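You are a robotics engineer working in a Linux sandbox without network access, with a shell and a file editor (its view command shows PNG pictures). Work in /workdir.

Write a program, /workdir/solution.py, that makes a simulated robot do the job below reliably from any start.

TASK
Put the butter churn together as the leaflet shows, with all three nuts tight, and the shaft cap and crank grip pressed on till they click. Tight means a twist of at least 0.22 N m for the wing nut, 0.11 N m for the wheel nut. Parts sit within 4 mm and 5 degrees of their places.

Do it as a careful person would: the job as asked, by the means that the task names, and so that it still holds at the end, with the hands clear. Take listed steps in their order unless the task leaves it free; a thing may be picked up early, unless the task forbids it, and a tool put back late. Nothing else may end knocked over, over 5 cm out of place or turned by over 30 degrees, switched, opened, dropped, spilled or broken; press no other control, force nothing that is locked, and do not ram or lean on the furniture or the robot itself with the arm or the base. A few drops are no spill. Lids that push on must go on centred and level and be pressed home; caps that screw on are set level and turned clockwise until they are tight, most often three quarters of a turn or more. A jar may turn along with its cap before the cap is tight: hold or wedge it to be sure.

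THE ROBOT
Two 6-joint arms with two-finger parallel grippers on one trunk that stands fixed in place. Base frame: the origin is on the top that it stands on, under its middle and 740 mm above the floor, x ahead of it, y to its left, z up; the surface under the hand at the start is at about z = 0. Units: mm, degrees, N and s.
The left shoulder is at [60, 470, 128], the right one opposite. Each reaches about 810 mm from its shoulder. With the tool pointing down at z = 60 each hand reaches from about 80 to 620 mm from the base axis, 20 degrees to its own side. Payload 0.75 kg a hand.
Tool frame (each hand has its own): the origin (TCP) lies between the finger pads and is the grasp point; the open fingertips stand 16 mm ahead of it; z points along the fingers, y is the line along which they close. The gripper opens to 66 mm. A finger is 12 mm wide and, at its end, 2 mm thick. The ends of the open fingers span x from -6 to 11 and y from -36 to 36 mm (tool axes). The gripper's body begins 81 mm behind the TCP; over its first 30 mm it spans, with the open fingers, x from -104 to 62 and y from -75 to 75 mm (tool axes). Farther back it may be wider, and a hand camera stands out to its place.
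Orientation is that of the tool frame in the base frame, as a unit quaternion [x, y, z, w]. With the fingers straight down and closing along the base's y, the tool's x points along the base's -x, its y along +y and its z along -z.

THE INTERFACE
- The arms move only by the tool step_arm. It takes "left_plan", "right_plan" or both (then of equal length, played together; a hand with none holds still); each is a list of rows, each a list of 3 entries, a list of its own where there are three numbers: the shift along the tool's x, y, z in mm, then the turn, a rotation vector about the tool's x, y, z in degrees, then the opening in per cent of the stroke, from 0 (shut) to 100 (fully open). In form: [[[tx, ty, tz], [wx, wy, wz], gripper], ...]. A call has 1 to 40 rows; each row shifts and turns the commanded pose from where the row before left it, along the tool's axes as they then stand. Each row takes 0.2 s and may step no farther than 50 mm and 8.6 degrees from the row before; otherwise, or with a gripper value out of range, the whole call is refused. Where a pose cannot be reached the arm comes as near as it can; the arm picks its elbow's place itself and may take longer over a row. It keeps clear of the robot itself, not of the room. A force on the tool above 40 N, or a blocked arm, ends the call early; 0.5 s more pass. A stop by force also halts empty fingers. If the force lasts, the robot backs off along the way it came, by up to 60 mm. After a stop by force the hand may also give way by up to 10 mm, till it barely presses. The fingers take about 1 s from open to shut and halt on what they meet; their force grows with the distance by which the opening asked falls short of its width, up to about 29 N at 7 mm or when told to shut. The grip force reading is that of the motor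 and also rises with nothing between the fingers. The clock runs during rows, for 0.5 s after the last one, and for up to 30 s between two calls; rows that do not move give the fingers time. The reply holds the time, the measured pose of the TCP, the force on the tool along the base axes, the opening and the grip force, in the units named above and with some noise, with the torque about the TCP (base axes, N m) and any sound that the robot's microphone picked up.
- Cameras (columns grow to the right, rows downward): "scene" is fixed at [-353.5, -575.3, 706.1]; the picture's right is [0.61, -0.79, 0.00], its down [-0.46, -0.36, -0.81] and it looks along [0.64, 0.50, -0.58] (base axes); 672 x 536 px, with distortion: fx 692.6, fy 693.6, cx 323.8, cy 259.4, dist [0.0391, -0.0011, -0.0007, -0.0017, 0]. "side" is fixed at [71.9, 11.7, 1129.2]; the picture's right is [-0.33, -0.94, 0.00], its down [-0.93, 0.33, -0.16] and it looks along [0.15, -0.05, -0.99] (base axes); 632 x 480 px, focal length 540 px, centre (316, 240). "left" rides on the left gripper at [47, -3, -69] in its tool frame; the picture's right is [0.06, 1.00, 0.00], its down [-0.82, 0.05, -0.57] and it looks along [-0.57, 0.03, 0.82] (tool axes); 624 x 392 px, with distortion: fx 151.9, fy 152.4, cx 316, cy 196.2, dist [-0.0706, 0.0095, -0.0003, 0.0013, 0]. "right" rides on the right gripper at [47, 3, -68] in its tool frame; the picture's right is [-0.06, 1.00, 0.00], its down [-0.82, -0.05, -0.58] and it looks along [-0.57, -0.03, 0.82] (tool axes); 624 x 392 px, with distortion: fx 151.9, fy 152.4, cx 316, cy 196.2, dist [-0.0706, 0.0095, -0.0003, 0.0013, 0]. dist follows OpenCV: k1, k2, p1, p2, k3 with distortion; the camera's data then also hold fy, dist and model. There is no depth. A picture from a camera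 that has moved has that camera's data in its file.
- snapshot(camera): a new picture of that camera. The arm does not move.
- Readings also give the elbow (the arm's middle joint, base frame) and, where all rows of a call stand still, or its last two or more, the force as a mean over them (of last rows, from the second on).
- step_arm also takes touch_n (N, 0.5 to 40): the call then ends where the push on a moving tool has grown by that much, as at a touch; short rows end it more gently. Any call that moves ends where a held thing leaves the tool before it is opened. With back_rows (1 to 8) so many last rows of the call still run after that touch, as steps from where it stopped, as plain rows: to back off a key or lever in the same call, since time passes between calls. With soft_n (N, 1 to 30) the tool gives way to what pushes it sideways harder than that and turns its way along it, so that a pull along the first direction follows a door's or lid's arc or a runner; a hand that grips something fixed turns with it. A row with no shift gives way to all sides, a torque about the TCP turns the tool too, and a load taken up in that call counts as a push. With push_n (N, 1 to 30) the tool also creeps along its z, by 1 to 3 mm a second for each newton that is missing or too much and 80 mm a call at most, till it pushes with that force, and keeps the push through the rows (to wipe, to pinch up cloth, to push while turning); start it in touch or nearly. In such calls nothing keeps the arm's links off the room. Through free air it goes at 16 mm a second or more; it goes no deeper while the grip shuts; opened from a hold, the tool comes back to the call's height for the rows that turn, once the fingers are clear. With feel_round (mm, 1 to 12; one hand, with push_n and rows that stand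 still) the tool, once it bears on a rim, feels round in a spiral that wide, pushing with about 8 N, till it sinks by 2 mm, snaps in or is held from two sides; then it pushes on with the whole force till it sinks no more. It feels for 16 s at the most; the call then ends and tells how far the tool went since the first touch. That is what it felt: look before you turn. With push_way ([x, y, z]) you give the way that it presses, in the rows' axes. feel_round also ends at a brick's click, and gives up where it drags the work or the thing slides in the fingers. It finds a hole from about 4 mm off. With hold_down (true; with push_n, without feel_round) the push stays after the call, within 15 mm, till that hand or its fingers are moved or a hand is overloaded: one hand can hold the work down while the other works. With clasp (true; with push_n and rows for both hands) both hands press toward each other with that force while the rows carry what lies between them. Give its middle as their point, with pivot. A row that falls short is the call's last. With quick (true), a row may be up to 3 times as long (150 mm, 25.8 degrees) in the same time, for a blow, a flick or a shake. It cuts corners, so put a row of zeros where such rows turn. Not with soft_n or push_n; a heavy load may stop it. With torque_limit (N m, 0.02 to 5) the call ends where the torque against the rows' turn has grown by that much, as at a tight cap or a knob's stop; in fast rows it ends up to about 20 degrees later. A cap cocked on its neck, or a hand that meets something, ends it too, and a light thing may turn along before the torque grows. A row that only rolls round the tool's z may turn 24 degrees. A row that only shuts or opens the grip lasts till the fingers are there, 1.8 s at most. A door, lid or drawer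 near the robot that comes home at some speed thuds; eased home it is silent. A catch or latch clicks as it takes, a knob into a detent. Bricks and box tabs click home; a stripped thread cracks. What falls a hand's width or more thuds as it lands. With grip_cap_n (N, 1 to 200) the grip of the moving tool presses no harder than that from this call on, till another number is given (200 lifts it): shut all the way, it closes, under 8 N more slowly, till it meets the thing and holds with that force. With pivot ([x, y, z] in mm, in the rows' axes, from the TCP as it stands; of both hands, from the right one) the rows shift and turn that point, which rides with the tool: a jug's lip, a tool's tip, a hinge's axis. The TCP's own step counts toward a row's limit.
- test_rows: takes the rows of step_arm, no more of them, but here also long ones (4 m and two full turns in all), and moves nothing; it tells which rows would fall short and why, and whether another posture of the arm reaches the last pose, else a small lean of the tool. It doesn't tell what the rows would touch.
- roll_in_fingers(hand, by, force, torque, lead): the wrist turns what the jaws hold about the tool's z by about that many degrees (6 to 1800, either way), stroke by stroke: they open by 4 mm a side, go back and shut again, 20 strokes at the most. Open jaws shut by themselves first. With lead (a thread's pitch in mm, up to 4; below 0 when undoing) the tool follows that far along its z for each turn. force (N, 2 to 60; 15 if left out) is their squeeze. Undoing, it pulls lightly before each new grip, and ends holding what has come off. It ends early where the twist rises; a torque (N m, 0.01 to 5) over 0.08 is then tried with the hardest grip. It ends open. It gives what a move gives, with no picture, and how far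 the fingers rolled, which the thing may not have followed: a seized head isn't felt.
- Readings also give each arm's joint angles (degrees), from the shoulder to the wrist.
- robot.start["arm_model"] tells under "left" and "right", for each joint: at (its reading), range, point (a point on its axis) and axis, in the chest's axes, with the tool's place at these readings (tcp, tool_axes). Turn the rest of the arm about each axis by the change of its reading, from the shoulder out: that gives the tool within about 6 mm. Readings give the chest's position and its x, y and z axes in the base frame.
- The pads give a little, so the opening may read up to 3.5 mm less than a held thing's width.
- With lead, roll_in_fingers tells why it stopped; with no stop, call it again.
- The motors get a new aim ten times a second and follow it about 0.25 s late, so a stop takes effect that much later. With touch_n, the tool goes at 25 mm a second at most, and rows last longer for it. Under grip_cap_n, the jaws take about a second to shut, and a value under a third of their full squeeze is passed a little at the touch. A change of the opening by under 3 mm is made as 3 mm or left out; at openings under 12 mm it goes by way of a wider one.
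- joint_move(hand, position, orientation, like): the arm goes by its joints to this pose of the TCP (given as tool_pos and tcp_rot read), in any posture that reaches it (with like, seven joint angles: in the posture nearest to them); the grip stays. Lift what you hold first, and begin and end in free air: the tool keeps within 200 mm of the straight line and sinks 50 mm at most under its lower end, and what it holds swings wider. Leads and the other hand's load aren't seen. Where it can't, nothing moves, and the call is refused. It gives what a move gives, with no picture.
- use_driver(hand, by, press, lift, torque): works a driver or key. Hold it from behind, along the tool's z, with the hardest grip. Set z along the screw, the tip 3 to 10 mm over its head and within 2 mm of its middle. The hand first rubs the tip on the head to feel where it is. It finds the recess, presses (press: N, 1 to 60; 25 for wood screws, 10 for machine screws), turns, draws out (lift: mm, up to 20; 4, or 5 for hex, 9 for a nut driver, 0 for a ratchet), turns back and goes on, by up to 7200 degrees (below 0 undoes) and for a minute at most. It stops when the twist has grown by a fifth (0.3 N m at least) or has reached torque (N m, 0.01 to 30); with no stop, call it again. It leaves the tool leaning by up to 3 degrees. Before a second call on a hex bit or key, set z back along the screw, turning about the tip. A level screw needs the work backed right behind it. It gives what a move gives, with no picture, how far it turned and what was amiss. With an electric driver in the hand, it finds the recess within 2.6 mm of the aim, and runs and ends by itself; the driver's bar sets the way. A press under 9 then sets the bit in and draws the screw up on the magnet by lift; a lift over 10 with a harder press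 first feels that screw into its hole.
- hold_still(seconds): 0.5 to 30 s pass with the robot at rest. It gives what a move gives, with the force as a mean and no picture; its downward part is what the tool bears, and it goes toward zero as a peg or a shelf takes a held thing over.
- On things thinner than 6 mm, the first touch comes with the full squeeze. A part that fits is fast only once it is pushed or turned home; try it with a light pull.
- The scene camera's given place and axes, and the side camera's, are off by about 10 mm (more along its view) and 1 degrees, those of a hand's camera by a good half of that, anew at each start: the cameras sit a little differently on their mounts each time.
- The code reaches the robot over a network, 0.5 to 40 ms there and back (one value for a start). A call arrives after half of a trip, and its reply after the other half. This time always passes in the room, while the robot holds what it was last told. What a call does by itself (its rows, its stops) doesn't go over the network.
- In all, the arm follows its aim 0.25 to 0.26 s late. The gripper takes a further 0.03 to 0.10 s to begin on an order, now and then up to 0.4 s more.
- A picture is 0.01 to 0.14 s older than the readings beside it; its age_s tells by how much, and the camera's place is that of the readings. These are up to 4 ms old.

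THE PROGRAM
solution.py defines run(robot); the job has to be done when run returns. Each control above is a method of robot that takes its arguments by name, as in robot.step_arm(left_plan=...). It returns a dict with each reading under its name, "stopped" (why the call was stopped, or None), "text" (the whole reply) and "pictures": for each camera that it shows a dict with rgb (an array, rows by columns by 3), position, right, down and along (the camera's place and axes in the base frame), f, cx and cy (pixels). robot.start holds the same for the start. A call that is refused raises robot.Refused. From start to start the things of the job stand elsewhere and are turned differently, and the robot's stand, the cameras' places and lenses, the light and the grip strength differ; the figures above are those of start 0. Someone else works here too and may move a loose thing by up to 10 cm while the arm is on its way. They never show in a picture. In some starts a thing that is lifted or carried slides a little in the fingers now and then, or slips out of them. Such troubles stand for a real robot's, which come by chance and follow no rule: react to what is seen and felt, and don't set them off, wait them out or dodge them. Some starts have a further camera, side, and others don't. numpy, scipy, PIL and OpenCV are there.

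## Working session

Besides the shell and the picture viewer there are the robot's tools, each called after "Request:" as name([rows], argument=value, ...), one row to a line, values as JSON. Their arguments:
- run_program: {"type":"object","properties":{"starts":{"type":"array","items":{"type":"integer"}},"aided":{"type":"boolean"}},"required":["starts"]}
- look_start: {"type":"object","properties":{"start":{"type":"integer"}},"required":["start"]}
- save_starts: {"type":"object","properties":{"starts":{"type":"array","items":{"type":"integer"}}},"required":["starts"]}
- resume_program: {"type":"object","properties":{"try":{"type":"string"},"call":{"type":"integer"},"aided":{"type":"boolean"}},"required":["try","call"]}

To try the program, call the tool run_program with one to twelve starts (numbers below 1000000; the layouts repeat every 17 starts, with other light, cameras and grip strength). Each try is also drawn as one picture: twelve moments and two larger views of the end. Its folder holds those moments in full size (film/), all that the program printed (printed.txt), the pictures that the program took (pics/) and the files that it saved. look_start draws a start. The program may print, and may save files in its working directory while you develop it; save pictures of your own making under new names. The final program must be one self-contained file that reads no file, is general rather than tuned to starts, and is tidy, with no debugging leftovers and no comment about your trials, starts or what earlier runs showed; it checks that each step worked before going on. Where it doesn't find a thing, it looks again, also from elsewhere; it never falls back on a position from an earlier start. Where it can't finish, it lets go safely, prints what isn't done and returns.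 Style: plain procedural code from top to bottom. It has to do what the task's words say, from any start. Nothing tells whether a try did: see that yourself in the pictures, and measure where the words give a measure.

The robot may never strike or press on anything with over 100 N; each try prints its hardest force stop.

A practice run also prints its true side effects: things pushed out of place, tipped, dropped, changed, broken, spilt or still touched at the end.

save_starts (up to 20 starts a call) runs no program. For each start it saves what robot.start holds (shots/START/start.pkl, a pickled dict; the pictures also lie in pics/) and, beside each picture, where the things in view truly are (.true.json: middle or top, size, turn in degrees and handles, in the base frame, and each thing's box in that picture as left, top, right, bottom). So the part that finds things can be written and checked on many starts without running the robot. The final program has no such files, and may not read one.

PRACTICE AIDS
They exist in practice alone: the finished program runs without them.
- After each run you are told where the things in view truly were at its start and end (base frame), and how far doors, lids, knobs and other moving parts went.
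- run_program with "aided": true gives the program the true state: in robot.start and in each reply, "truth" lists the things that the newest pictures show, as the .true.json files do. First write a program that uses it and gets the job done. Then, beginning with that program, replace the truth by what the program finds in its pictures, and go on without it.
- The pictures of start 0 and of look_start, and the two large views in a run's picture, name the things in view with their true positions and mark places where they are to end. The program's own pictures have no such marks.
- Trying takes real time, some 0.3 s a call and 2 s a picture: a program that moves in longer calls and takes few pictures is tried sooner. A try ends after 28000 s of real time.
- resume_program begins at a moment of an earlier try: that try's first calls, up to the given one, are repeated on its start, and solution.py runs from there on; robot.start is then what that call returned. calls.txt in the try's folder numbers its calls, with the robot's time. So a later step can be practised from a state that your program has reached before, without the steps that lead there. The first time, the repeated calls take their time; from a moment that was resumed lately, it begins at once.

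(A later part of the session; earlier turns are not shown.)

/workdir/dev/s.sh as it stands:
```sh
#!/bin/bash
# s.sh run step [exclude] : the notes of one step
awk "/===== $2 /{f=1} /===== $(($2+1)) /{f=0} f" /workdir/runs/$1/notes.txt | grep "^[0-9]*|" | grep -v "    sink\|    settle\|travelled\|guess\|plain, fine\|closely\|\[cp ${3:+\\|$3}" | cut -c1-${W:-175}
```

```bash
cd /workdir; cat src/f_hands.py; W=220 dev/s.sh 057_start161 17
```

```text
# ---------------------------------------------------------------- fine moves

SWINGING = np.array([1, 0, 0, 1, 0, 1], bool)


def jacobian(q):
    """Shift (mm) and turn (degrees) of the tool for each degree of each joint."""
    p, axes, _ = forward(q)
    moves = [forward(q + 0.01 * unit) for unit in np.eye(6)]
    return np.array([np.r_[p1 - p, rot_vector(axes1 @ axes.T)] for p1, axes1, _ in moves]).T / 0.01


def settle(arm, p, axes, tolerance=0.5, points=np.zeros((1, 3)), back=16, tries=6):
    """Comes down to a pose again and again along the same way, till some points of the tool are in place within tolerance.

    Each joint then rests on the same side of its friction, and stays there when the tool goes on downward."""
    if not within_reach(arm, p, axes, 604, 3):
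        raise Trouble("the %s arm does not reach there" % arm.name)
    goal = joints_for(arm, p, axes)
    above = np.where(SWINGING, 0, joints_for(arm, p + back * UP, axes) - goal)
    retreat = np.where(SWINGING, 1.0, np.copysign(np.maximum(abs(above), 2 * SLACK + 0.5), above))
    bias = arm.settled[1] * (norm(goal - arm.settled[0]) < 25)
    for gain in (0.9, 0.6, 0.5, 0.4, 0.4, 0.4)[:tries]:
        aim = goal - sag(goal) - SLACK * np.sign(retreat) + bias
        drive(arm, [aim + retreat, aim + retreat, aim + (above + retreat * ~SWINGING) / 2, aim + above / 2, aim], 6)
        bias = np.clip(bias + gain * (goal - arm.q), -5, 5)
        miss = arm.p - p + points @ (arm.axes - axes).T
        note('    settle', miss[0], arm.q - goal)
        if norm(miss[:, :2]).max() < tolerance and abs(miss[0, 2]) < 1 + 2 * tolerance:
            break
        if norm(miss[0]) > 20:
            arm.rows = np.inf
            reset_aim(arm)
            raise Trouble("the %s arm does not get to where it is sent" % arm.name)
    arm.settled, arm.level = (goal, bias), arm.p[2]


def shift(arm, by, turn=(0, 0, 0), about=None, step=4.0, still=0, **options):
    """Moves the aim by so much, leaving its lead on the arm as it is; the turn is in base axes, about a point."""
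    about = arm.p if about is None else about
    count = int(max(norm(by) / 12, norm(turn) / 7)) + 1
    aims = []
    for t in np.linspace(0, 1, count + 1)[1:]:
        swung = rot(t * np.array(turn, float))
        aims.append(arm.aim - arm.q + joints_for(arm, about + t * np.array(by) + swung @ (arm.p - about), swung @ arm.axes))
    return drive(arm, aims, step, still, **options)


def sink(arm, z, stride=5.0):
    """Lowers the settled tool to height z in strides, never leaning hard on what it meets; tells whether it got there."""
    while arm.p[2] > z + 0.7:
        before = arm.p[2]
        lag = before - arm.level
        if lag > 7.5 or lag > 2.5 and arm.force[2] > 15:
            return False
        by = min(stride, before - z, stride + 4 - lag)
        arm.level -= by
        if shift(arm, -by * UP, step=3):
            return False
        note('    sink', by, arm.p[2] - arm.level, arm.p, arm.force)
        if before - arm.p[2] > 0.4 * stride:
            arm.level = max(arm.level, arm.p[2] - 4)
    return True


def ease_off(arm, lead):
    """After sinking onto something, takes the aim back up till it leads by so much at most."""
    if arm.p[2] - arm.level > lead + 0.5:
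        by = arm.p[2] - arm.level - lead
        shift(arm, by * UP)
        arm.level += by


def edge_up(arm, p, axes):
    """Takes up what is left of the way to a pose in a few small shifts."""
    for share in (1, 0.7, 0.7, 0.5):
        turn = rot_vector(axes @ arm.axes.T)
        if norm(p - arm.p) < 1.7 and norm(turn) < 4:
            break
        shift(arm, share * (p - arm.p), turn, still=1)


def move_to(arm, p, axes=None, step=20.0):
    """Goes along a straight line."""
    return follow(arm, line_of(arm, arm.p, arm.axes, p, arm.axes if axes is None else axes), step)


def strain(arm, force, at):
    """How far the joints' aims must lead for the tool to push with a force at a point."""
    return jacobian(arm.q).T @ np.r_[force * 1e-3, np.cross(at - arm.p, force) * 1e-3 * DEG] / DEG / STIFFNESS


def bear_down(arm, at, force):
    """Pushes down at a point, harder and harder up to a force, and then rocks the push, till something clicks or gives way."""
    clicks, z, out = world.clicks, arm.p[2], polar(2.5, bearing(at - arm.shoulder))
    for rock in [0] * (force // 3) + [1, 1, 1, -1, -1, -1, -1, -1, -1, 1, 1, 1] * (force > 25):
        more = strain(arm, rock * out - np.clip(0.7 * (force - arm.force[2]), -3, 4) * UP, at)
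        if world.clicks > clicks or arm.p[2] < z - 11 or drive(arm, [arm.aim + more], still=2):
            break
        note('press', rock, arm.p - at, arm.force, world.clicks)


# ---------------------------------------------------------------- looking closely

def view_poses(arm, target, toward, distance):
    """Tool poses from which the camera sees the target from that direction, the handiest first."""
    eye, poses = target + distance * toward, []
    out = bearing(target - arm.shoulder)
    for yaw in range(-150, 151, 30):
        for pitch in (0, 20, 40, 60):
            axes = facing(out + yaw, 0)
            axes = rot_z(out) @ rot_y(-pitch) @ rot_z(-out) @ axes
            _, y, z = -toward @ axes @ arm.mount_axes
            _, top_y, top_z = (0.35 * UP - toward) @ axes @ arm.mount_axes
            p = eye - axes @ (arm.mount + arm.errors[14:17])
            if z > 0.6 and -0.8 < y / z < -0.1 and -1.2 < top_y / top_z < -0.1 and p[2] > 40 and within_reach(arm, p, axes, 590):
                q = joints_for(arm, p, axes)
                poses.append((abs(q - arm.q) @ [1, 1, 1, 0.5, 0.5, 0.3] + 150 * (1 - z) + 0.3 * abs(q[3]), p, axes))
    return [pose[1:] for pose in sorted(poses, key=lambda pose: pose[0])]


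def look_from(arm, target, azimuths, elevations, distances):
    """A picture of the target from the first of these places that the arm can get to, or None."""
    balls, load = obstacles(arm), load_balls(arm)
    for distance in distances:
        for azimuth in azimuths:
            for elevation in elevations:
                toward = polar(np.cos(elevation * DEG), azimuth, np.sin(elevation * DEG))
                for p, axes in view_poses(arm, target, toward, distance)[:5]:
                    q = joints_for(arm, p, axes)
                    path = clearance(arm, q, balls, load=load) > 16 and route(arm, arm.q, q)
                    if path:
                        go(arm, path)
                        return look(arm)
    return None


def look_round(arm, target, distance, elevations, sides):
    """Pictures of the target from these sides, counted from the side of the arm's shoulder."""
    home, arm.grip = bearing(arm.shoulder - target) + world.dice.uniform(-15, 15) * (world.setbacks > 0), 66.0
    if not route(arm, arm.q, joints_for(arm, *parking(arm))):
        park(arm)
    distances = distance * np.array([1, 1.3, 1.8])
    views = [look_from(arm, target, home + side + np.array([0, 20, -20]), elevations, distances[:2])
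             or look_from(arm, target, home + side * np.array([0.5, 1, 0]), (*elevations, 80), distances)
             for side in sides]
    return [view for view in views if view]


def nearest_arm(p):
    return min(world.arms, key=lambda arm: norm(arm.shoulder - p))


def parking(arm):
    return at_height(arm.shoulder + polar(250, 0), 260), facing(0)


def park(arm):
    travel(arm, *parking(arm))


def make_way(arm):
    """Parks the other arm."""
    for other in world.arms:
        if other is not arm and norm(other.p - parking(other)[0]) > 40:
            park(other)


1501|277 ===== 17 the grip clock 2693 cpu 168
1506|279 examine grip 2 [ 211.54 -115.13    7.5 ] [-1.   -0.04  0.07] -177.66 0.77 <at(191,-118) z-4.0 y-63.0 t86>
1506|279 shift grip right -30 0 [ 211.54 -115.13    7.5 ] -> [140. -80.   0.] [0. 0. 1.]
1509|280 hover grip right -30 0.88
1521|281 at grasp [ 0.02 -1.37 -0.53] 0.87
1522|281 shut 19.4 20.6
1523|282 hold grip [0.44 2.49 0.11] [-0.92  0.05  1.56] 0.83
1525|283 in place grip 0.92 67 <rel(161,-142) z23.0 y-53.0 t86>
1528|284 in place grip 0.94 67 <rel(109,-172) z26.0 y-6.0 t1>
1538|284 set down [ 1.07 -0.34 -0.57] [-0.6 -2.9 13.4]
1542|285 rests [140.35 -77.91   0.  ] 0.94 <at(144,-78) z0.0 y-6.0 t0>
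1546|287 examine grip 2 [140.72 -77.46   0.  ] [0. 0. 1.] 180.0 0.88 <at(144,-78) z0.0 y-6.0 t0>
1550|288 hover grip left 0 0.75
1560|289 at grasp [-0.29  0.56 -0.05] 0.78
1561|289 shut 19.4 20.6
1562|290 hold grip [ 0.79 -0.53  0.03] [ 0.38  0.06 -0.  ] 0.75
1564|291 in place grip 0.95 62 <rel(108,-171) z22.0 y-6.0 t1>
1569|292 in place grip 0.15 62 <rel(-17,74) z186.0 y-36.0 t1>
1569|292   near, far 35.53 34.61 0.56 0.62 0.75
1569|292 hold grip [ 1.7   0.19 -0.04] [0.06 0.69 0.  ] 0.56
1571|292 gauge [ 0.18 -0.63  0.  ] miss [-0.01  0.13 -0.14] <rel(-17,74) z186.0 y-36.0 t1>
1574|292 entered [ 0.68 -0.95 -1.36] [ 4.9 -6.3  9.1]
1578|293 in place grip 0.34 52 <rel(-15,73) z186.0 y-36.0 t1>
1578|293   near, far 32.21 28.12 0.5 0.52 0.75
1578|293 hold grip [-1.33 -0.42 -0.24] [-0.35 -0.36  0.  ] 0.5
1583|293 gauge [-0.07 -0.46  0.  ] miss [-0.28  0.06  0.37] <rel(-15,73) z186.0 y-36.0 t1>
1587|293 felt stopped in row 3 (left hand): it sank and bears again, or is held from two sides; the commanded pose is now the measured one
1587|293 entered [ -6.7    1.29 -11.59] [ 1.2 -1.6  3.3]
1592|294 in place grip 0.15 44 <rel(-18,74) z186.0 y-36.0 t8>
1592|294   near, far 37.93 39.53 0.6 0.65 0.75
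1592|294 hold grip [ 2.39 -2.17  0.14] [0.84 1.73 0.01] 0.6
1593|294 gauge [ 0.37 -0.3   0.  ] miss [0.07 0.04 1.49] <rel(-18,74) z186.0 y-36.0 t8>
1598|294 entered [-0.47  0.33 -3.66] [ 4.5 -5.   8.8]
1599|294 down [-0.47  0.33 10.34] [ 0.6 -0.1  1.7]
1602|294 HEARD heard: thud
1609|294 press 0 [-2.45 -2.64 13.34] [ 4.5 -4.5  2.6] 1
1610|294 press 0 [-3.12 -1.82 11.26] [ 1.5 -1.5  1.7] 1
1611|294 press 0 [-3.61 -1.39  9.55] [ 2.5 -1.2  2.9] 1
1612|294 press 0 [-4.39 -0.65  6.26] [ 1.2 -0.9  3.2] 1
1613|294 press 0 [-3.17  0.28  2.41] [-0.5  0.   1.6] 1
1621|297 churn lid 3 [-0.46 -0.18  0.  ] 0.21 0.55
1621|297 seated? grip home [-4.28 -1.04 -0.16] 0.19 high [-4.77 -2.73  8.97] 0.27 tilt 3.5 <at(339,209) z-6.0 y-66.0 t85>
1621|297 TROUBLE the grip does not sit in its place
1627|300 churn lid 3 [-0.47  0.62  0.  ] 0.01 0.57
1627|300 seated? grip home [-4.86  2.86 -0.37] 0.22 high [-3.25  6.59  6.25] 0.22 tilt 0.5 <at(339,209) z-6.0 y-66.0 t85>
1646|308 examine grip 2 [361.86 213.89   7.5 ] [-0.97 -0.22  0.07] -167.39 0.72 <at(339,209) z-6.0 y-66.0 t85>
1646|308 shift grip left -30 0 [361.86 213.89   7.5 ] -> [180.  260.    7.5] [0.61 0.79 0.07]
1649|309 hover grip left -30 0.79
1664|310 at grasp [ 0.64 -0.13  0.04] 0.77
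1665|310 shut 18.8 20.6
1666|311 hold grip [-0.18 -0.63 -0.12] [-0.3   0.    0.53] 0.66
1668|312 in place grip 0.92 41 <rel(-94,110) z21.0 y-67.0 t85>
1668|312 stations 109.6 [281.19 406.7  109.6 ] [281.19 406.7  109.6 ]
1670|313 in place grip 0.85 41 <rel(-206,-1) z26.0 y152.0 t86>
1674|313 set down [-2.28 -1.    0.8 ] [-2.7 -0.2 17.1]
1678|314 rests [177.25 259.7    7.5 ] 0.85 <at(193,278) z-6.0 y151.0 t86>
1683|316 examine grip 2 [177.33 260.16   7.5 ] [0.61 0.79 0.07] 51.98 0.82 <at(193,278) z-6.0 y151.0 t86>
1683|316 shift grip left -30 0 [177.33 260.16   7.5 ] -> [240. 300.   0.] [0. 0. 1.]
1686|317 hover grip left -30 0.86
1696|318 at grasp [ 0.04  0.5  -0.51] 0.88
1697|318 shut 19.4 20.6
1698|319 hold grip [-0.17 -0.04 -0.14] [ 0.14  0.01 -0.25] 0.84
1700|320 in place grip 0.95 59 <rel(-210,-4) z22.0 y153.0 t85>
1702|321 in place grip 0.95 59 <rel(-213,49) z30.0 y-26.0 t1>
1709|321 set down [-1.83  0.03 -0.38] [ 0.4  1.5 15.1]
1713|322 rests [238.42 299.26   0.  ] 0.93 <at(239,299) z0.0 y-26.0 t0>
1718|324 examine grip 2 [238.36 300.04   0.  ] [0. 0. 1.] 180.0 0.90 <at(239,299) z0.0 y-26.0 t0>
1721|325 hover grip left 0 0.77
1729|326 at grasp [ 0.83  0.03 -0.32] 0.73
1730|326 shut 19.2 20.6
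1731|327 hold grip [0.01 0.26 0.01] [0.13 0.03 0.  ] 0.61
1733|328 in place grip 0.57 48 <rel(-213,47) z30.0 y-26.0 t0>
1736|329 in place grip 0.17 48 <rel(-17,72) z183.0 y-116.0 t1>
1736|329 hold grip [ 1.14 -0.    0.01] [ 0.   -0.08 -0.  ] 0.6
1741|329 gauge [ 0.52 -0.43  0.  ] miss [0.25 0.24 0.29] <rel(-17,72) z183.0 y-116.0 t1>
1744|329 entered [ 0.78  0.11 -1.51] [ 5.  -5.3  7.8]
1748|330 in place grip 0.92 54 <rel(-18,71) z190.0 y-116.0 t0>
1754|330 gauge [ 0.37 -0.55  0.  ] miss [-0.39  0.65  1.79] <rel(-18,71) z190.0 y-116.0 t0>
1759|330 felt None
1759|330 entered [-7.4  -7.55 -5.95] [ 5.3 -7.8 10.6]
1764|331 in place grip 0.12 54 <rel(-19,73) z188.0 y-112.0 t16>
1764|331 hold grip [ 1.08 -0.6  -0.19] [0.26 1.32 0.  ] 0.52
1765|331 gauge [ 0.88 -0.45  0.  ] miss [-0.23  0.01 -1.64] <rel(-19,73) z188.0 y-112.0 t16>
1768|331 entered [ 0.5   0.66 -7.14] [ 5.8 -7.9  2.8]
1770|331 down [ 0.53  0.36 -3.14] [ 6.3 -7.5  3.3]
1780|331 press 0 [-1.83 -3.03 13.38] [ 7.  -6.9  5.9] 1
1781|331 press 0 [-2.32 -2.52 13.17] [ 2.3 -2.8  3.1] 1
1782|331 press 0 [-2.51 -2.12 12.69] [ 2.4 -2.7  6.2] 1
1783|331 press 0 [-2.2  -1.82 12.31] [ 2.9 -3.7 10.4] 1
1784|331 press 0 [-2.2  -1.51 12.12] [ 2.  -1.2 11.8] 1
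1785|331 press 0 [-1.79 -1.02 11.55] [-0.2 -1.1 15.3] 1
1786|331 press 0 [-0.78 -0.63 11.5 ] [ 5.2 -5.4 23.7] 1
1787|331 press 0 [-0.78 -0.53 11.41] [ 3.3 -4.2 24.4] 1
1788|331 press 0 [-0.58 -0.63 11.12] [ 5.5 -5.2 29.4] 1
1789|331 press 0 [-0.16  0.57 11.26] [ 3.4 -3.7 28.6] 1
1790|331 press 1 [ 1.51 -1.46 10.95] [ 3.  -2.9 28.9] 1
1791|331 press 1 [ 4.08 -3.59 10.49] [ 1.   1.  25.2] 1
1792|331 press 1 [ 8.63 -6.12  8.88] [ 2.8 -2.5 27.3] 1
1793|331 press -1 [ 7.84 -5.5   8.56] [ 3.9 -3.9 28.6] 1
1794|331 press -1 [ 6.41 -0.58  9.06] [ 3.5 -1.3 30.9] 1
1795|331 press -1 [7.06 4.25 8.91] [ 3.4 -0.6 31.1] 1
1796|331 press -1 [6.19 7.27 9.25] [ 7.  -5.1 34.9] 1
1797|331 press -1 [ 3.95 11.21  9.49] [ 7.8 -4.6 33.7] 1
1798|331 press -1 [ 3.1  15.74  8.95] [ 7.4 -1.4 29.6] 1
1799|331 press 1 [ 3.29 14.84  8.92] [ 4.3  1.3 31.8] 1
1800|331 press 1 [ 4.35 12.43  9.08] [ 0.4  4.7 28.5] 1
1801|331 press 1 [5.99 7.6  9.29] [ 2.2  4.  24.9] 1
1803|331 HEARD heard: thud
1809|334 churn lid 3 [ 0.44 -0.69  0.  ] -0.03 0.56
1809|334 seated? grip home [-6.17 -0.89 -0.15] 0.18 high [-6.15 -2.32  6.59] 0.27 tilt 5.7 <at(311,253) z-6.0 y5.0 t85>
1809|334 TROUBLE the grip does not sit in its place
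1816|337 churn lid 3 [-0.36  0.36  0.  ] -0.31 0.59
1816|337 seated? grip home [-5.34 -2.68  0.04] 0.14 high [-4.88 -2.3   5.52] 0.18 tilt 0.7 <at(311,253) z-6.0 y5.0 t85>
1835|345 examine grip 2 [306.81 277.92   7.5 ] [ 0.12 -0.99  0.07] -83.15 0.72 <at(311,253) z-6.0 y5.0 t85>
1835|345 shift grip left 0 0 [306.81 277.92   7.5 ] -> [180.  260.    7.5] [-1.    0.05  0.07]
1838|346 hover grip left 0 0.90
1847|347 at grasp [0.51 0.3  0.11] 0.85
1848|347 shut 18.8 20.6
1849|348 hold grip [-0.54 -0.73 -0.15] [ 0.01 -0.06  1.14] 0.76
1851|349 in place grip 0.69 60 <rel(-148,97) z23.0 y4.0 t86>
1851|349 stations 75.65 [233.16 256.38  75.65] [233.16 256.38  75.65]
1853|350 in place grip 0.74 60 <rel(-204,-44) z24.0 y-96.0 t86>
1857|350 set down [-0.85  0.85  0.31] [ 0.1  4.  21.2]
1861|351 rests [178.67 263.03   7.5 ] 0.86 <at(156,263) z-6.0 y-96.0 t85>
1866|353 examine grip 2 [179.69 261.98   7.5 ] [-0.99  0.08  0.07] 175.41 0.89 <at(156,263) z-6.0 y-96.0 t85>
1866|353 shift grip left 0 0 [179.69 261.98   7.5 ] -> [240.  260.    7.5] [-0.99  0.08  0.07]
1869|354 hover grip left 0 0.87
1880|355 at grasp [0.15 0.69 0.02] 0.72
1881|355 shut 19.2 20.6
1882|356 hold grip [-0.44 -1.41 -0.14] [ 0.01 -0.06  0.58] 0.58
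1884|357 in place grip 0.34 52 <rel(-209,-43) z23.0 y-99.0 t86>
1884|357 hold grip [-0.13  0.21 -0.56] [ 0.01 -0.21  1.44] 0.92
1886|358 in place grip 0.94 62 <rel(-182,13) z26.0 y-99.0 t86>
1890|358 set down [-0.49 -0.47  0.56] [-0.9  2.1 19.6]
1894|359 rests [238.92 261.02   7.5 ] 0.90 <at(216,262) z-6.0 y-99.0 t86>
1898|361 examine grip 2 [240.02 260.32   7.5 ] [-0.99  0.12  0.07] 173.31 0.88 <at(216,262) z-6.0 y-99.0 t86>
1898|361 shift grip left 0 0 [240.02 260.32   7.5 ] -> [180.  260.    7.5] [0.6  0.8  0.07]
1901|362 hover grip left 0 0.90
1912|363 at grasp [1.6  1.   0.07] 0.75
1913|363 shut 18.6 20.6
1914|364 hold grip [-0.46 -0.16 -0.14] [-0.01 -0.05 -0.64] 0.66
1916|365 in place grip 0.32 53 <rel(-187,13) z24.0 y-99.0 t85>
1916|365 hold grip [-0.15  0.23 -0.28] [0.01 0.01 0.7 ] 0.92
1919|366 in place grip 0.94 61 <rel(-205,0) z26.0 y142.0 t85>
1923|366 set down [-1.33 -1.27  0.48] [-2.3  2.2 20.8]
1927|367 rests [179.34 257.52   7.5 ] 0.89 <at(194,277) z-6.0 y142.0 t86>
1931|369 examine grip 2 [179.74 258.52   7.5 ] [0.6  0.8  0.07] 52.88 0.86 <at(194,277) z-6.0 y142.0 t86>
1931|369 shift grip left -30 0 [179.74 258.52   7.5 ] -> [240. 300.   0.] [0. 0. 1.]
1934|370 hover grip left -30 0.86
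1943|371 at grasp [ 0.7   0.4  -0.33] 0.87
1944|371 shut 19.2 20.6
1945|372 hold grip [-0.03  0.17 -0.08] [ 0.07  0.01 -0.12] 0.87
1947|373 in place grip 0.95 58 <rel(-209,-3) z23.0 y142.0 t85>
1949|374 in place grip 0.95 58 <rel(-214,50) z29.0 y-119.0 t1>
1958|374 set down [-0.98  0.11 -0.78] [ 3.2  0.3 16.2]
1962|375 rests [240.04 299.06   0.  ] 0.93 <at(241,299) z0.0 y-119.0 t0>
1967|377 examine grip 2 [239.95 299.87   0.  ] [0. 0. 1.] 180.0 0.89 <at(241,299) z0.0 y-119.0 t0>
1970|378 hover grip left 0 0.78
1976|379 at grasp [-1.17 -2.3  -0.28] 0.82
1977|379 shut 19.4 20.6
1978|380 hold grip [0.34 1.73 0.02] [-0.73  0.05  0.  ] 0.63
1980|381 in place grip 0.79 53 <rel(-213,47) z29.0 y-119.0 t3>
1984|382 in place grip 0.25 53 <rel(-18,73) z185.0 y166.0 t3>
1984|382 hold grip [ 0.37  0.55 -0.01] [-0.17 -0.85 -0.  ] 0.57
1987|382 gauge [1.08 0.1  0.  ] miss [ 0.35 -0.11  1.09] <rel(-18,73) z185.0 y166.0 t3>
1989|382 entered [ 0.84  0.41 -5.42] [ 6.5 -7.1  2.7]
1992|382 down [ 0.74 -0.05 -2.73] [ 5.7 -6.3  1.9]
2000|382 press 0 [-1.76 -2.81 11.89] [ 6.1 -7.6  4.3] 1
2001|382 press 0 [-2.94 -1.7  11.8 ] [ 1.  -1.3  1.7] 1
2002|382 press 0 [-2.55 -2.3  11.5 ] [ 4.8 -5.2 10.6] 1
2003|382 press 0 [-2.34 -1.8  11.42] [ 2.6 -2.7 10.2] 1
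2004|382 press 0 [-2.02 -0.6  11.27] [ 4.4 -4.7 16.8] 1
2005|382 press 0 [-2.21  0.3  11.09] [-2.4  2.7 13.5] 1
2006|382 press 0 [-1.11  0.4  10.71] [-0.9  1.2 17.7] 1
2007|382 press 0 [-1.11  0.39 10.62] [-0.9  2.  21.9] 1
2008|382 press 0 [-0.91  0.29 10.52] [ 2.3  0.  27.1] 1
2009|382 press 0 [-0.91  0.39 10.52] [ 2.4 -0.7 28.8] 1
2010|382 press 1 [-0.41  0.18 10.63] [-1.1  2.8 29.6] 1
2011|382 press 1 [ 0.95 -2.75 10.81] [ 0.1  1.5 32.1] 1
2012|382 press 1 [ 2.72 -5.28 11.  ] [-0.7  2.6 35.2] 1
2013|382 press -1 [ 1.93 -4.46 10.99] [ 1.7 -1.  28. ] 1
2014|382 press -1 [ 0.68 -1.24 10.96] [ 2.5 -0.5 28.4] 1
2015|382 press -1 [ 0.08 -0.43 10.64] [ 4.1 -4.4 31.4] 1
2016|382 press -1 [-2.09  1.2  10.73] [ 4.4 -5.6 30.2] 1
2017|382 press -1 [-4.96  3.23 10.84] [ 4.7 -5.5 32.2] 1
2018|382 press -1 [-10.7    7.18  10.53] [-1.1 -0.5 26.8] 1
2019|382 press 1 [-9.1   6.26 10.77] [-2.9  2.7 30.5] 1
2020|382 press 1 [-3.57  2.21 10.75] [ 3.8 -2.9 32. ] 1
2021|382 press 1 [-2.59  1.1  10.84] [-2.7  3.6 22.8] 1
2031|385 churn lid 3 [-0.35  0.29  0.  ] 0.12 0.60
2031|385 seated? grip home [-0.28 -0.35 -1.04] 0.53 high [-0.38 -0.46  0.98] 0.46 tilt 0.6 <rel(-16,73) z161.0 y166.0 t0>
2031|385 TROUBLE the grip has not clicked
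2038|388 churn lid 3 [ 0.87 -0.78  0.  ] 0.26 0.54
2045|388 press 0 [ 0.88 -2.75 12.09] [ 5.7 -6.9  4.2] 1
2046|388 press 0 [ 0.79 -2.24 11.59] [ 6.  -6.9  7.2] 1
2047|388 press 0 [ 0.11 -0.73 11.91] [ 2.2 -1.2  6.4] 1
2048|388 press 0 [ 1.42 -0.23 11.07] [-0.8  1.7  5.4] 1
2049|388 press 0 [ 1.62 -0.23 10.97] [ 1.6 -1.4 10.8] 1
2050|388 press 0 [ 1.63  0.06 10.79] [-0.3 -0.3 13.7] 1
2051|388 press 0 [ 1.53  0.16 10.7 ] [-2.4  2.5 15.9] 1
2052|388 press 0 [ 1.43  0.05 10.63] [-1.2  0.7 18.9] 1
2053|388 press 0 [ 1.94  0.04 10.46] [ 1.9 -3.3 27.6] 1
2054|388 press 0 [ 1.84  0.04 10.47] [ 0.2 -1.3 25.7] 1
2055|388 press 1 [ 2.44 -0.37 10.3 ] [-2.2  0.3 29.4] 1
2056|388 press 1 [ 3.23 -1.19 10.31] [-2.3  2.8 32.3] 1
2057|388 press 1 [ 4.22 -1.8  10.52] [-4.7  8.  28.9] 1
2058|388 press -1 [ 4.32 -1.8  10.42] [-2.9  2.5 30.3] 1
2059|388 press -1 [ 3.72 -1.7  10.31] [ 1.3 -2.5 33.2] 1
2060|388 press -1 [ 3.13 -1.09 10.21] [ 3.1 -5.3 32.2] 1
2061|388 press -1 [ 1.56  1.14 10.61] [ 0.8 -2.7 26.5] 1
2062|388 press -1 [ 0.4   4.15 11.16] [ 3.7 -5.7 33.6] 1
2063|388 press -1 [-0.26  8.28 11.19] [ 6.4 -6.9 32.6] 1
2064|388 press 1 [-0.07  7.78 11.29] [ 1.1 -0.6 28. ] 1
2065|388 press 1 [ 0.19  3.66 11.04] [ 0.1 -2.4 25.8] 1
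2066|388 press 1 [ 0.95  0.44 10.4 ] [-2.4  1.4 25.2] 1
2075|391 churn lid 3 [-0.31 -0.09  0.  ] -0.1 0.55
2075|391 seated? grip home [-0.87 -1.26 -2.05] 0.66 high [-0.85 -1.33  3.05] 0.40 tilt 0.3 <rel(-16,72) z161.0 y169.0 t0>
2075|391 TROUBLE the grip has not clicked
2081|394 churn lid 3 [-0.36  0.45  0.  ] -0.24 0.60
2088|394 press 0 [-0.21  4.3  12.33] [ 5.7 -6.8  3.4] 1
2089|394 press 0 [ 0.02  5.4  12.  ] [ 3.8 -3.3  3.1] 1
2090|394 press 0 [-0.18  5.71 11.79] [ 2.9 -2.8  6.9] 1
2091|394 press 0 [ 1.54  6.69 11.58] [ 5.  -4.3 12.5] 1
2092|394 press 0 [ 1.44  7.09 11.48] [ 2.6 -4.1 13.1] 1
2093|394 press 0 [ 1.55  7.18 11.31] [ 3.2 -5.9 19.2] 1
2094|394 press 0 [ 1.75  7.19 11.11] [-0.3 -1.1 18.9] 1
2095|394 press 0 [ 1.55  7.28 11.02] [ 1.3 -2.8 22.8] 1
2096|394 press 0 [ 1.76  7.17 10.96] [ 4.2 -6.  30.9] 1
2097|394 press 0 [ 1.86  7.17 10.96] [ 2.8 -4.9 28.9] 1
2098|394 press 1 [ 2.16  6.86 10.99] [-1.  -1.6 28.6] 1
2099|394 press 1 [ 3.64  5.43 10.81] [-1.9  1.  28.7] 1
2100|394 press 1 [ 7.3   3.39 11.02] [-0.1  0.  30.5] 1
2101|394 press -1 [ 5.53  4.41 10.63] [ 1.  -1.2 30.5] 1
2102|394 press -1 [ 3.15  5.93 11.02] [-1.6 -0.8 28.3] 1
2103|394 press -1 [ 2.66  6.53 10.94] [ 1.3 -4.4 30.9] 1
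2104|394 press -1 [ 0.99  8.56 10.84] [ 3.1 -5.2 31.9] 1
2105|394 press -1 [-0.76 11.98 11.58] [ 3.8 -6.9 32.6] 1
2106|394 press -1 [-1.99 19.83 12.06] [-0.4  1.4 27. ] 1
2107|394 press 1 [-0.6  18.42 11.96] [-2.2  3.  29.9] 1
2108|394 press 1 [ 0.03 12.49 11.68] [-1.  1. 27.] 1
2109|394 press 1 [ 0.28  8.07 11.  ] [-0.4 -1.4 27.4] 1
2118|397 churn lid 3 [0.56 0.28 0.  ] 0.15 0.56
2118|397 seated? grip home [-1.16 -1.96 -1.83] 0.77 high [-0.98 -1.99  1.56] 0.60 tilt 0.1 <rel(-18,70) z161.0 y169.0 t0>
2118|397 TROUBLE the grip has not clicked
2124|400 churn lid 3 [-0.03 -0.81  0.  ] 0.22 0.54
2130|400 press 0 [ 2.4  -2.72 12.38] [ 5.6 -6.3  4.2] 1
2131|400 press 0 [ 2.61 -2.41 11.68] [ 6.3 -7.4  7.1] 1
2132|400 press 0 [ 2.84 -0.51 11.66] [0.6 0.6 3.5] 1
2133|400 press 0 [ 3.34 -0.52 11.38] [ 4.3 -3.4  8.6] 1
2134|400 press 0 [ 3.75 -0.11 11.1 ] [ 1.8 -0.9 10.5] 1
2135|400 press 0 [ 4.05 -0.12 10.92] [ 4.6 -5.7 18.5] 1
2136|400 press 0 [ 4.06 -0.03 10.85] [ 5.1 -5.1 21.3] 1
2137|400 press 0 [ 3.96 -0.03 10.67] [ 3.7 -3.8 24.2] 1
2138|400 press 0 [ 3.96 -0.03 10.47] [ 4.7 -6.1 29.4] 1
2139|400 press 0 [ 3.77  0.18 10.47] [-1.7 -1.5 23.9] 1
2140|400 press 1 [ 4.77 -0.45 10.43] [ 1.9 -2.9 32.4] 1
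2141|400 press 1 [ 5.06 -0.85 10.42] [-4.9  5.8 27.9] 1
2142|400 press 1 [ 8.32 -2.79 10.72] [-1.2  1.6 34.6] 1
2143|400 press -1 [ 6.93 -2.27 10.71] [ 2.1 -2.8 32.5] 1
2144|400 press -1 [ 4.96 -1.05 10.6 ] [ 0.8 -0.9 24.4] 1
2145|400 press -1 [ 4.27 -0.34 10.3 ] [ 0.2 -1.8 26.7] 1
2146|400 press -1 [ 3.78 -0.04 10.42] [ 4.9 -7.5 34.6] 1
2147|400 press -1 [ 2.05  5.48 11.02] [ 4.9 -5.6 32.1] 1
2148|400 press -1 [ 0.99  9.41 11.25] [ 4.3 -3.6 31.6] 1
2149|400 press 1 [ 1.57  7.91 11.21] [ 0.7 -2.1 28.5] 1
2150|400 press 1 [ 2.04  4.79 11.09] [ 0.7 -0.3 27.2] 1
2151|400 press 1 [ 2.99  0.46 10.33] [ 1.1 -1.8 29.5] 1
2160|403 churn lid 3 [0.12 0.32 0.  ] -0.15 0.57
2160|403 seated? grip home [-0.97 -1.75 -1.85] 0.70 high [-0.89 -1.63  1.74] 0.52 tilt 0.1 <rel(-18,69) z161.0 y170.0 t0>
2160|403 TROUBLE the grip has not clicked
2167|406 churn lid 3 [-0.07 -0.31  0.  ] 0.14 0.56
2174|406 press 0 [ 0.44 -2.39 13.99] [ 1.6 -2.3  1. ] 1
2175|406 press 0 [ 1.46 -1.57 11.64] [ 3.6 -4.1  5.3] 1
2176|406 press 0 [ 0.77 -0.66 11.65] [-2.1  2.5  2.9] 1
2177|406 press 0 [ 2.39  0.53 11.01] [-3.3  4.7  5.2] 1
2178|406 press 0 [ 2.79  0.43 10.81] [ 1.8  0.  13. ] 1
2179|406 press 0 [ 2.89  0.53 10.73] [ 2.6 -3.7 17. ] 1
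2180|406 press 0 [ 2.89  0.42 10.65] [ 2.6 -3.2 20.4] 1
2181|406 press 0 [ 2.91  0.5  10.51] [ 1.9 -2.  24.7] 1
2182|406 press 0 [ 2.81  0.6  10.42] [-0.5  1.4 25.3] 1
2183|406 press 0 [ 2.81  0.7  10.32] [ 1.4 -1.9 31.1] 1
2184|406 press 1 [ 3.41  0.09 10.14] [ 0.7 -2.6 33.8] 1
2185|406 press 1 [ 4.89 -1.03 10.55] [-1.8  3.1 28.5] 1
2186|406 press 1 [ 5.28 -1.44 10.55] [-4.4  6.9 26.9] 1
2187|406 press -1 [ 5.38 -1.34 10.45] [-3.8  3.7 27.1] 1
2188|406 press -1 [ 4.89 -0.93 10.45] [-3.9  3.  25.9] 1
2189|406 press -1 [ 3.71  0.08 10.27] [ 0.  -0.9 30.7] 1
2190|406 press -1 [ 2.25  3.81 10.69] [ 0.3 -2.1 33.1] 1
2191|406 press -1 [ 1.2   8.14 10.74] [ 1.6 -0.7 33.8] 1
2192|406 press -1 [ 0.62 10.36 10.85] [ 4.7 -5.1 34.7] 1
2193|406 press 1 [ 0.53 10.76 11.05] [-3.2  6.9 25.1] 1
2194|406 press 1 [ 2.78  7.23 10.93] [-4.2  6.2 26.4] 1
2195|406 press 1 [ 2.62  0.8  10.34] [-3.4  0.7 28.2] 1
2204|409 churn lid 3 [0.28 0.69 0.  ] -0.36 0.61
2204|409 seated? grip home [-1.16 -2.03 -1.37] 0.66 high [-1.22 -2.15 -2.27] 0.72 tilt 0.7 <rel(-18,69) z161.0 y170.0 t0>
2204|409 TROUBLE the grip has not clicked
2211|412 churn lid 3 [-0.48  0.1   0.  ] 0.41 0.58
2215|414 examine grip 2 [325.5  124.99 164.  ] [0. 0. 1.] 0.05 0.64 <rel(-18,69) z161.0 y170.0 t0>
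2218|415 hover grip left 0 0.60
2226|416 at grasp [-1.86 -1.04 -0.44] 0.62
2227|416 shut 19.2 20.6
2228|417 hold grip [ 0.61 -0.18  0.03] [-0.15  0.03  0.  ] 0.64
2230|418 in place grip 0.55 48 <rel(-19,69) z190.0 y171.0 t0>
2230|418 TROUBLE the grip has to be put on anew
2232|419 in place grip 0.67 48 <rel(-20,69) z205.0 y171.0 t0>
2232|419 put back grip [360. 240.   0.]
2235|420 in place grip 0.79 48 <rel(-115,142) z27.0 y-130.0 t0>
2239|420 set down [ 1.6  -3.01  3.26] [ 0.9 -1.6 17.2]
2243|421 rests [361.03 237.72   0.  ] 0.80 <at(362,238) z0.0 y-129.0 t0>
2249|424 churn lid 3 [-0.56  0.01  0.  ] -0.21 0.59
2251|425 pin 4 [0.08 0.09 0.55]
2251|425 wheel 102.74 0.41 <rel(-0,49) z151.0 y103.0 t0>
2255|427 examine grip 2 [360.75 237.68   0.  ] [0. 0. 1.] 60.0 0.84 <at(362,238) z0.0 y-129.0 t0>
2258|428 hover grip left 0 0.63
2266|429 at grasp [ 0.25 -1.23 -0.22] 0.65
2267|429 shut 19.4 20.6
2268|430 hold grip [0.29 0.66 0.02] [-0.36  0.06  0.  ] 0.58
2270|431 in place grip 0.51 53 <rel(-114,139) z28.0 y-129.0 t2>
2274|432 in place grip 0.22 53 <rel(-29,51) z185.0 y171.0 t1>
2274|432 hold grip [0.98 0.12 0.01] [-0.1  -0.35  0.  ] 0.64
2278|432 gauge [ 1.   -0.49  0.  ] miss [-0.23 -0.44 -0.78] <rel(-29,51) z185.0 y171.0 t1>
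2281|432 entered [ 0.54 -0.68 -5.71] [ 4.7 -5.   4.2]
2286|432 down [ 0.59  0.07 -0.99] [-0.4  1.9  0.6]
2295|432 press 0 [ 0.44 -3.18 15.86] [ 3.3 -3.4  6.8] 1
2296|432 press 0 [ 0.25 -2.77 15.25] [ 3.1 -3.8 10.2] 1
2297|432 press 0 [ 0.27 -2.08 15.1 ] [-0.3 -0.2  9.2] 1
2298|432 press 0 [ 0.07 -1.88 14.92] [ 0.4 -0.1 10.3] 1
2299|432 press 0 [ 0.07 -2.08 14.42] [ 0.1 -1.5 15. ] 1
2300|432 HEARD heard: snap
2300|432 press 0 [-0.01 -1.07 13.94] [ 1.8 -1.3 21.2] 2
2309|435 churn lid 3 [ 0.21 -0.78  0.  ] -0.04 0.58
2309|435 seated? grip home [ 0.08 -0.49  0.13] 0.73 high [ 0.08 -0.47  0.61] 0.73 tilt 0.1 <rel(-28,54) z164.0 y170.0 t0>
```

```bash
cd /workdir; grep -n -E "^[0-9]+ (wheel|pin) |=====|seated\? wheel" runs/057_start161/notes.txt | tail -22 | cut -c1-200; echo; grep -n -E "^[0-9]+ (wheel|pin) |=====|seated\? wheel" runs/057_start160/notes.txt | sed -n 14,30p | cut -c1-200; grep -n "def find_pin" -A32 src/*.py
```

```text
1:0|0 ===== 0 finding the parts clock 0 cpu 0
50:88|38 ===== 1 placing the base clock 158 cpu 37
173:267|80 ===== 2 the jar clock 482 cpu 59
210:316|91 ===== 3 the shaft clock 579 cpu 67
254:371|101 ===== 4 the paddle clock 675 cpu 74
303:429|111 ===== 5 the paddle clock 760 cpu 78
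348:482|121 ===== 6 the seal clock 836 cpu 81
378:521|131 ===== 7 the lid clock 904 cpu 86
560:706|146 ===== 8 the wing nut clock 1145 cpu 91
625:843|165 ===== 9 the wing nut clock 1417 cpu 105
723:1027|194 ===== 10 tightening the first wing nut clock 1825 cpu 133
761:1077|196 ===== 11 the cork clock 1902 cpu 135
806:1143|209 ===== 12 the pinion clock 2012 cpu 140
843:1198|221 ===== 13 the cap clock 2106 cpu 144
876:1241|231 ===== 14 the spacer clock 2177 cpu 149
909:1287|241 ===== 15 the wheel clock 2268 cpu 153
970:1363|251 seated? wheel home [-0.21  0.91  0.54] 0.49 high [-0.24  0.92  0.59] 0.49 tilt 0.3 <rel(-1,50) z151.0 y54.0 t0>
972:1363|251 ===== 16 the wheel nut clock 2392 cpu 159
1048:1501|277 seated? wheel nut home [0.55 0.75 0.38] 0.47 high [-0.21  1.03  0.66] 0.48 tilt 1.1 <rel(-1,50) z172.0 y72.0 t0>
1050:1501|277 ===== 17 the grip clock 2693 cpu 168

849:1316|300 ===== 13 the cap clock 2395 cpu 173
880:1355|310 ===== 14 the spacer clock 2467 cpu 178
941:1436|328 ===== 15 the wheel clock 2600 cpu 187
1004:1515|346 seated? wheel home [ 0.24 -0.02  0.43] 0.37 high [0.02 0.28 0.91] 0.37 tilt 0.6 <rel(1,-50) z151.0 y-42.0 t0>
1006:1515|346 ===== 16 the wheel nut clock 2724 cpu 198
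1093:1669|373 seated? wheel nut home [0.85 0.74 0.5 ] 0.45 high [0.53 1.06 0.81] 0.48 tilt 0.3 <rel(1,-50) z172.0 y18.0 t0>
1095:1669|373 ===== 17 the grip clock 3069 cpu 206
src/k_find.py:315:def find_pin(wheel, views):
src/k_find.py-316-    """Turns the wheel's model on by whole teeth till its crank pin agrees with the views."""
src/k_find.py-317-    pin, turns = world.shapes["crank pin"], [rot_z(11.25 * k) @ wheel.axes for k in range(-16, 16)]
src/k_find.py-318-    supports = [fit(views, pin, wheel.p, axes, [0.6, 0.6, 0, 0, 0, 0.7], search=False)[2] for axes in turns]
src/k_find.py-319-    note('pin', np.argmax(supports) - 16, np.sort(supports)[-3:])
src/k_find.py-320-    if max(supports) > 0.15:
src/k_find.py-321-        wheel.axes = turns[int(np.argmax(supports))]
src/k_find.py-322-
src/k_find.py-323-
src/k_find.py-324-def find_square(pinion, views):
src/k_find.py-325-    """Turns the pinion's model on by whole teeth till its square hole agrees with the views."""
src/k_find.py-326-    pinion.p, pinion.axes, _ = fit(views, pinion.shape, pinion.p, pinion.axes, [0.7, 0.7, 0.5, 0, 0, 4], neighbours(pinion))
src/k_find.py-327-    hole, turns = world.shapes["pinion's hole"], [rot_z(36 * k) @ pinion.axes for k in range(5)]
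src/k_find.py-328-    supports = [fit(views, hole, pinion.p, axes, [0.2, 0.2, 0.2, 0, 0, 0.3], search=False)[2] for axes in turns]
src/k_find.py-329-    pinion.axes = turns[int(np.argmax(supports))]
src/k_find.py-330-    note('square', len(views), np.array(supports), bearing(pinion.axes[:, 0]), seen('pinion'))
```

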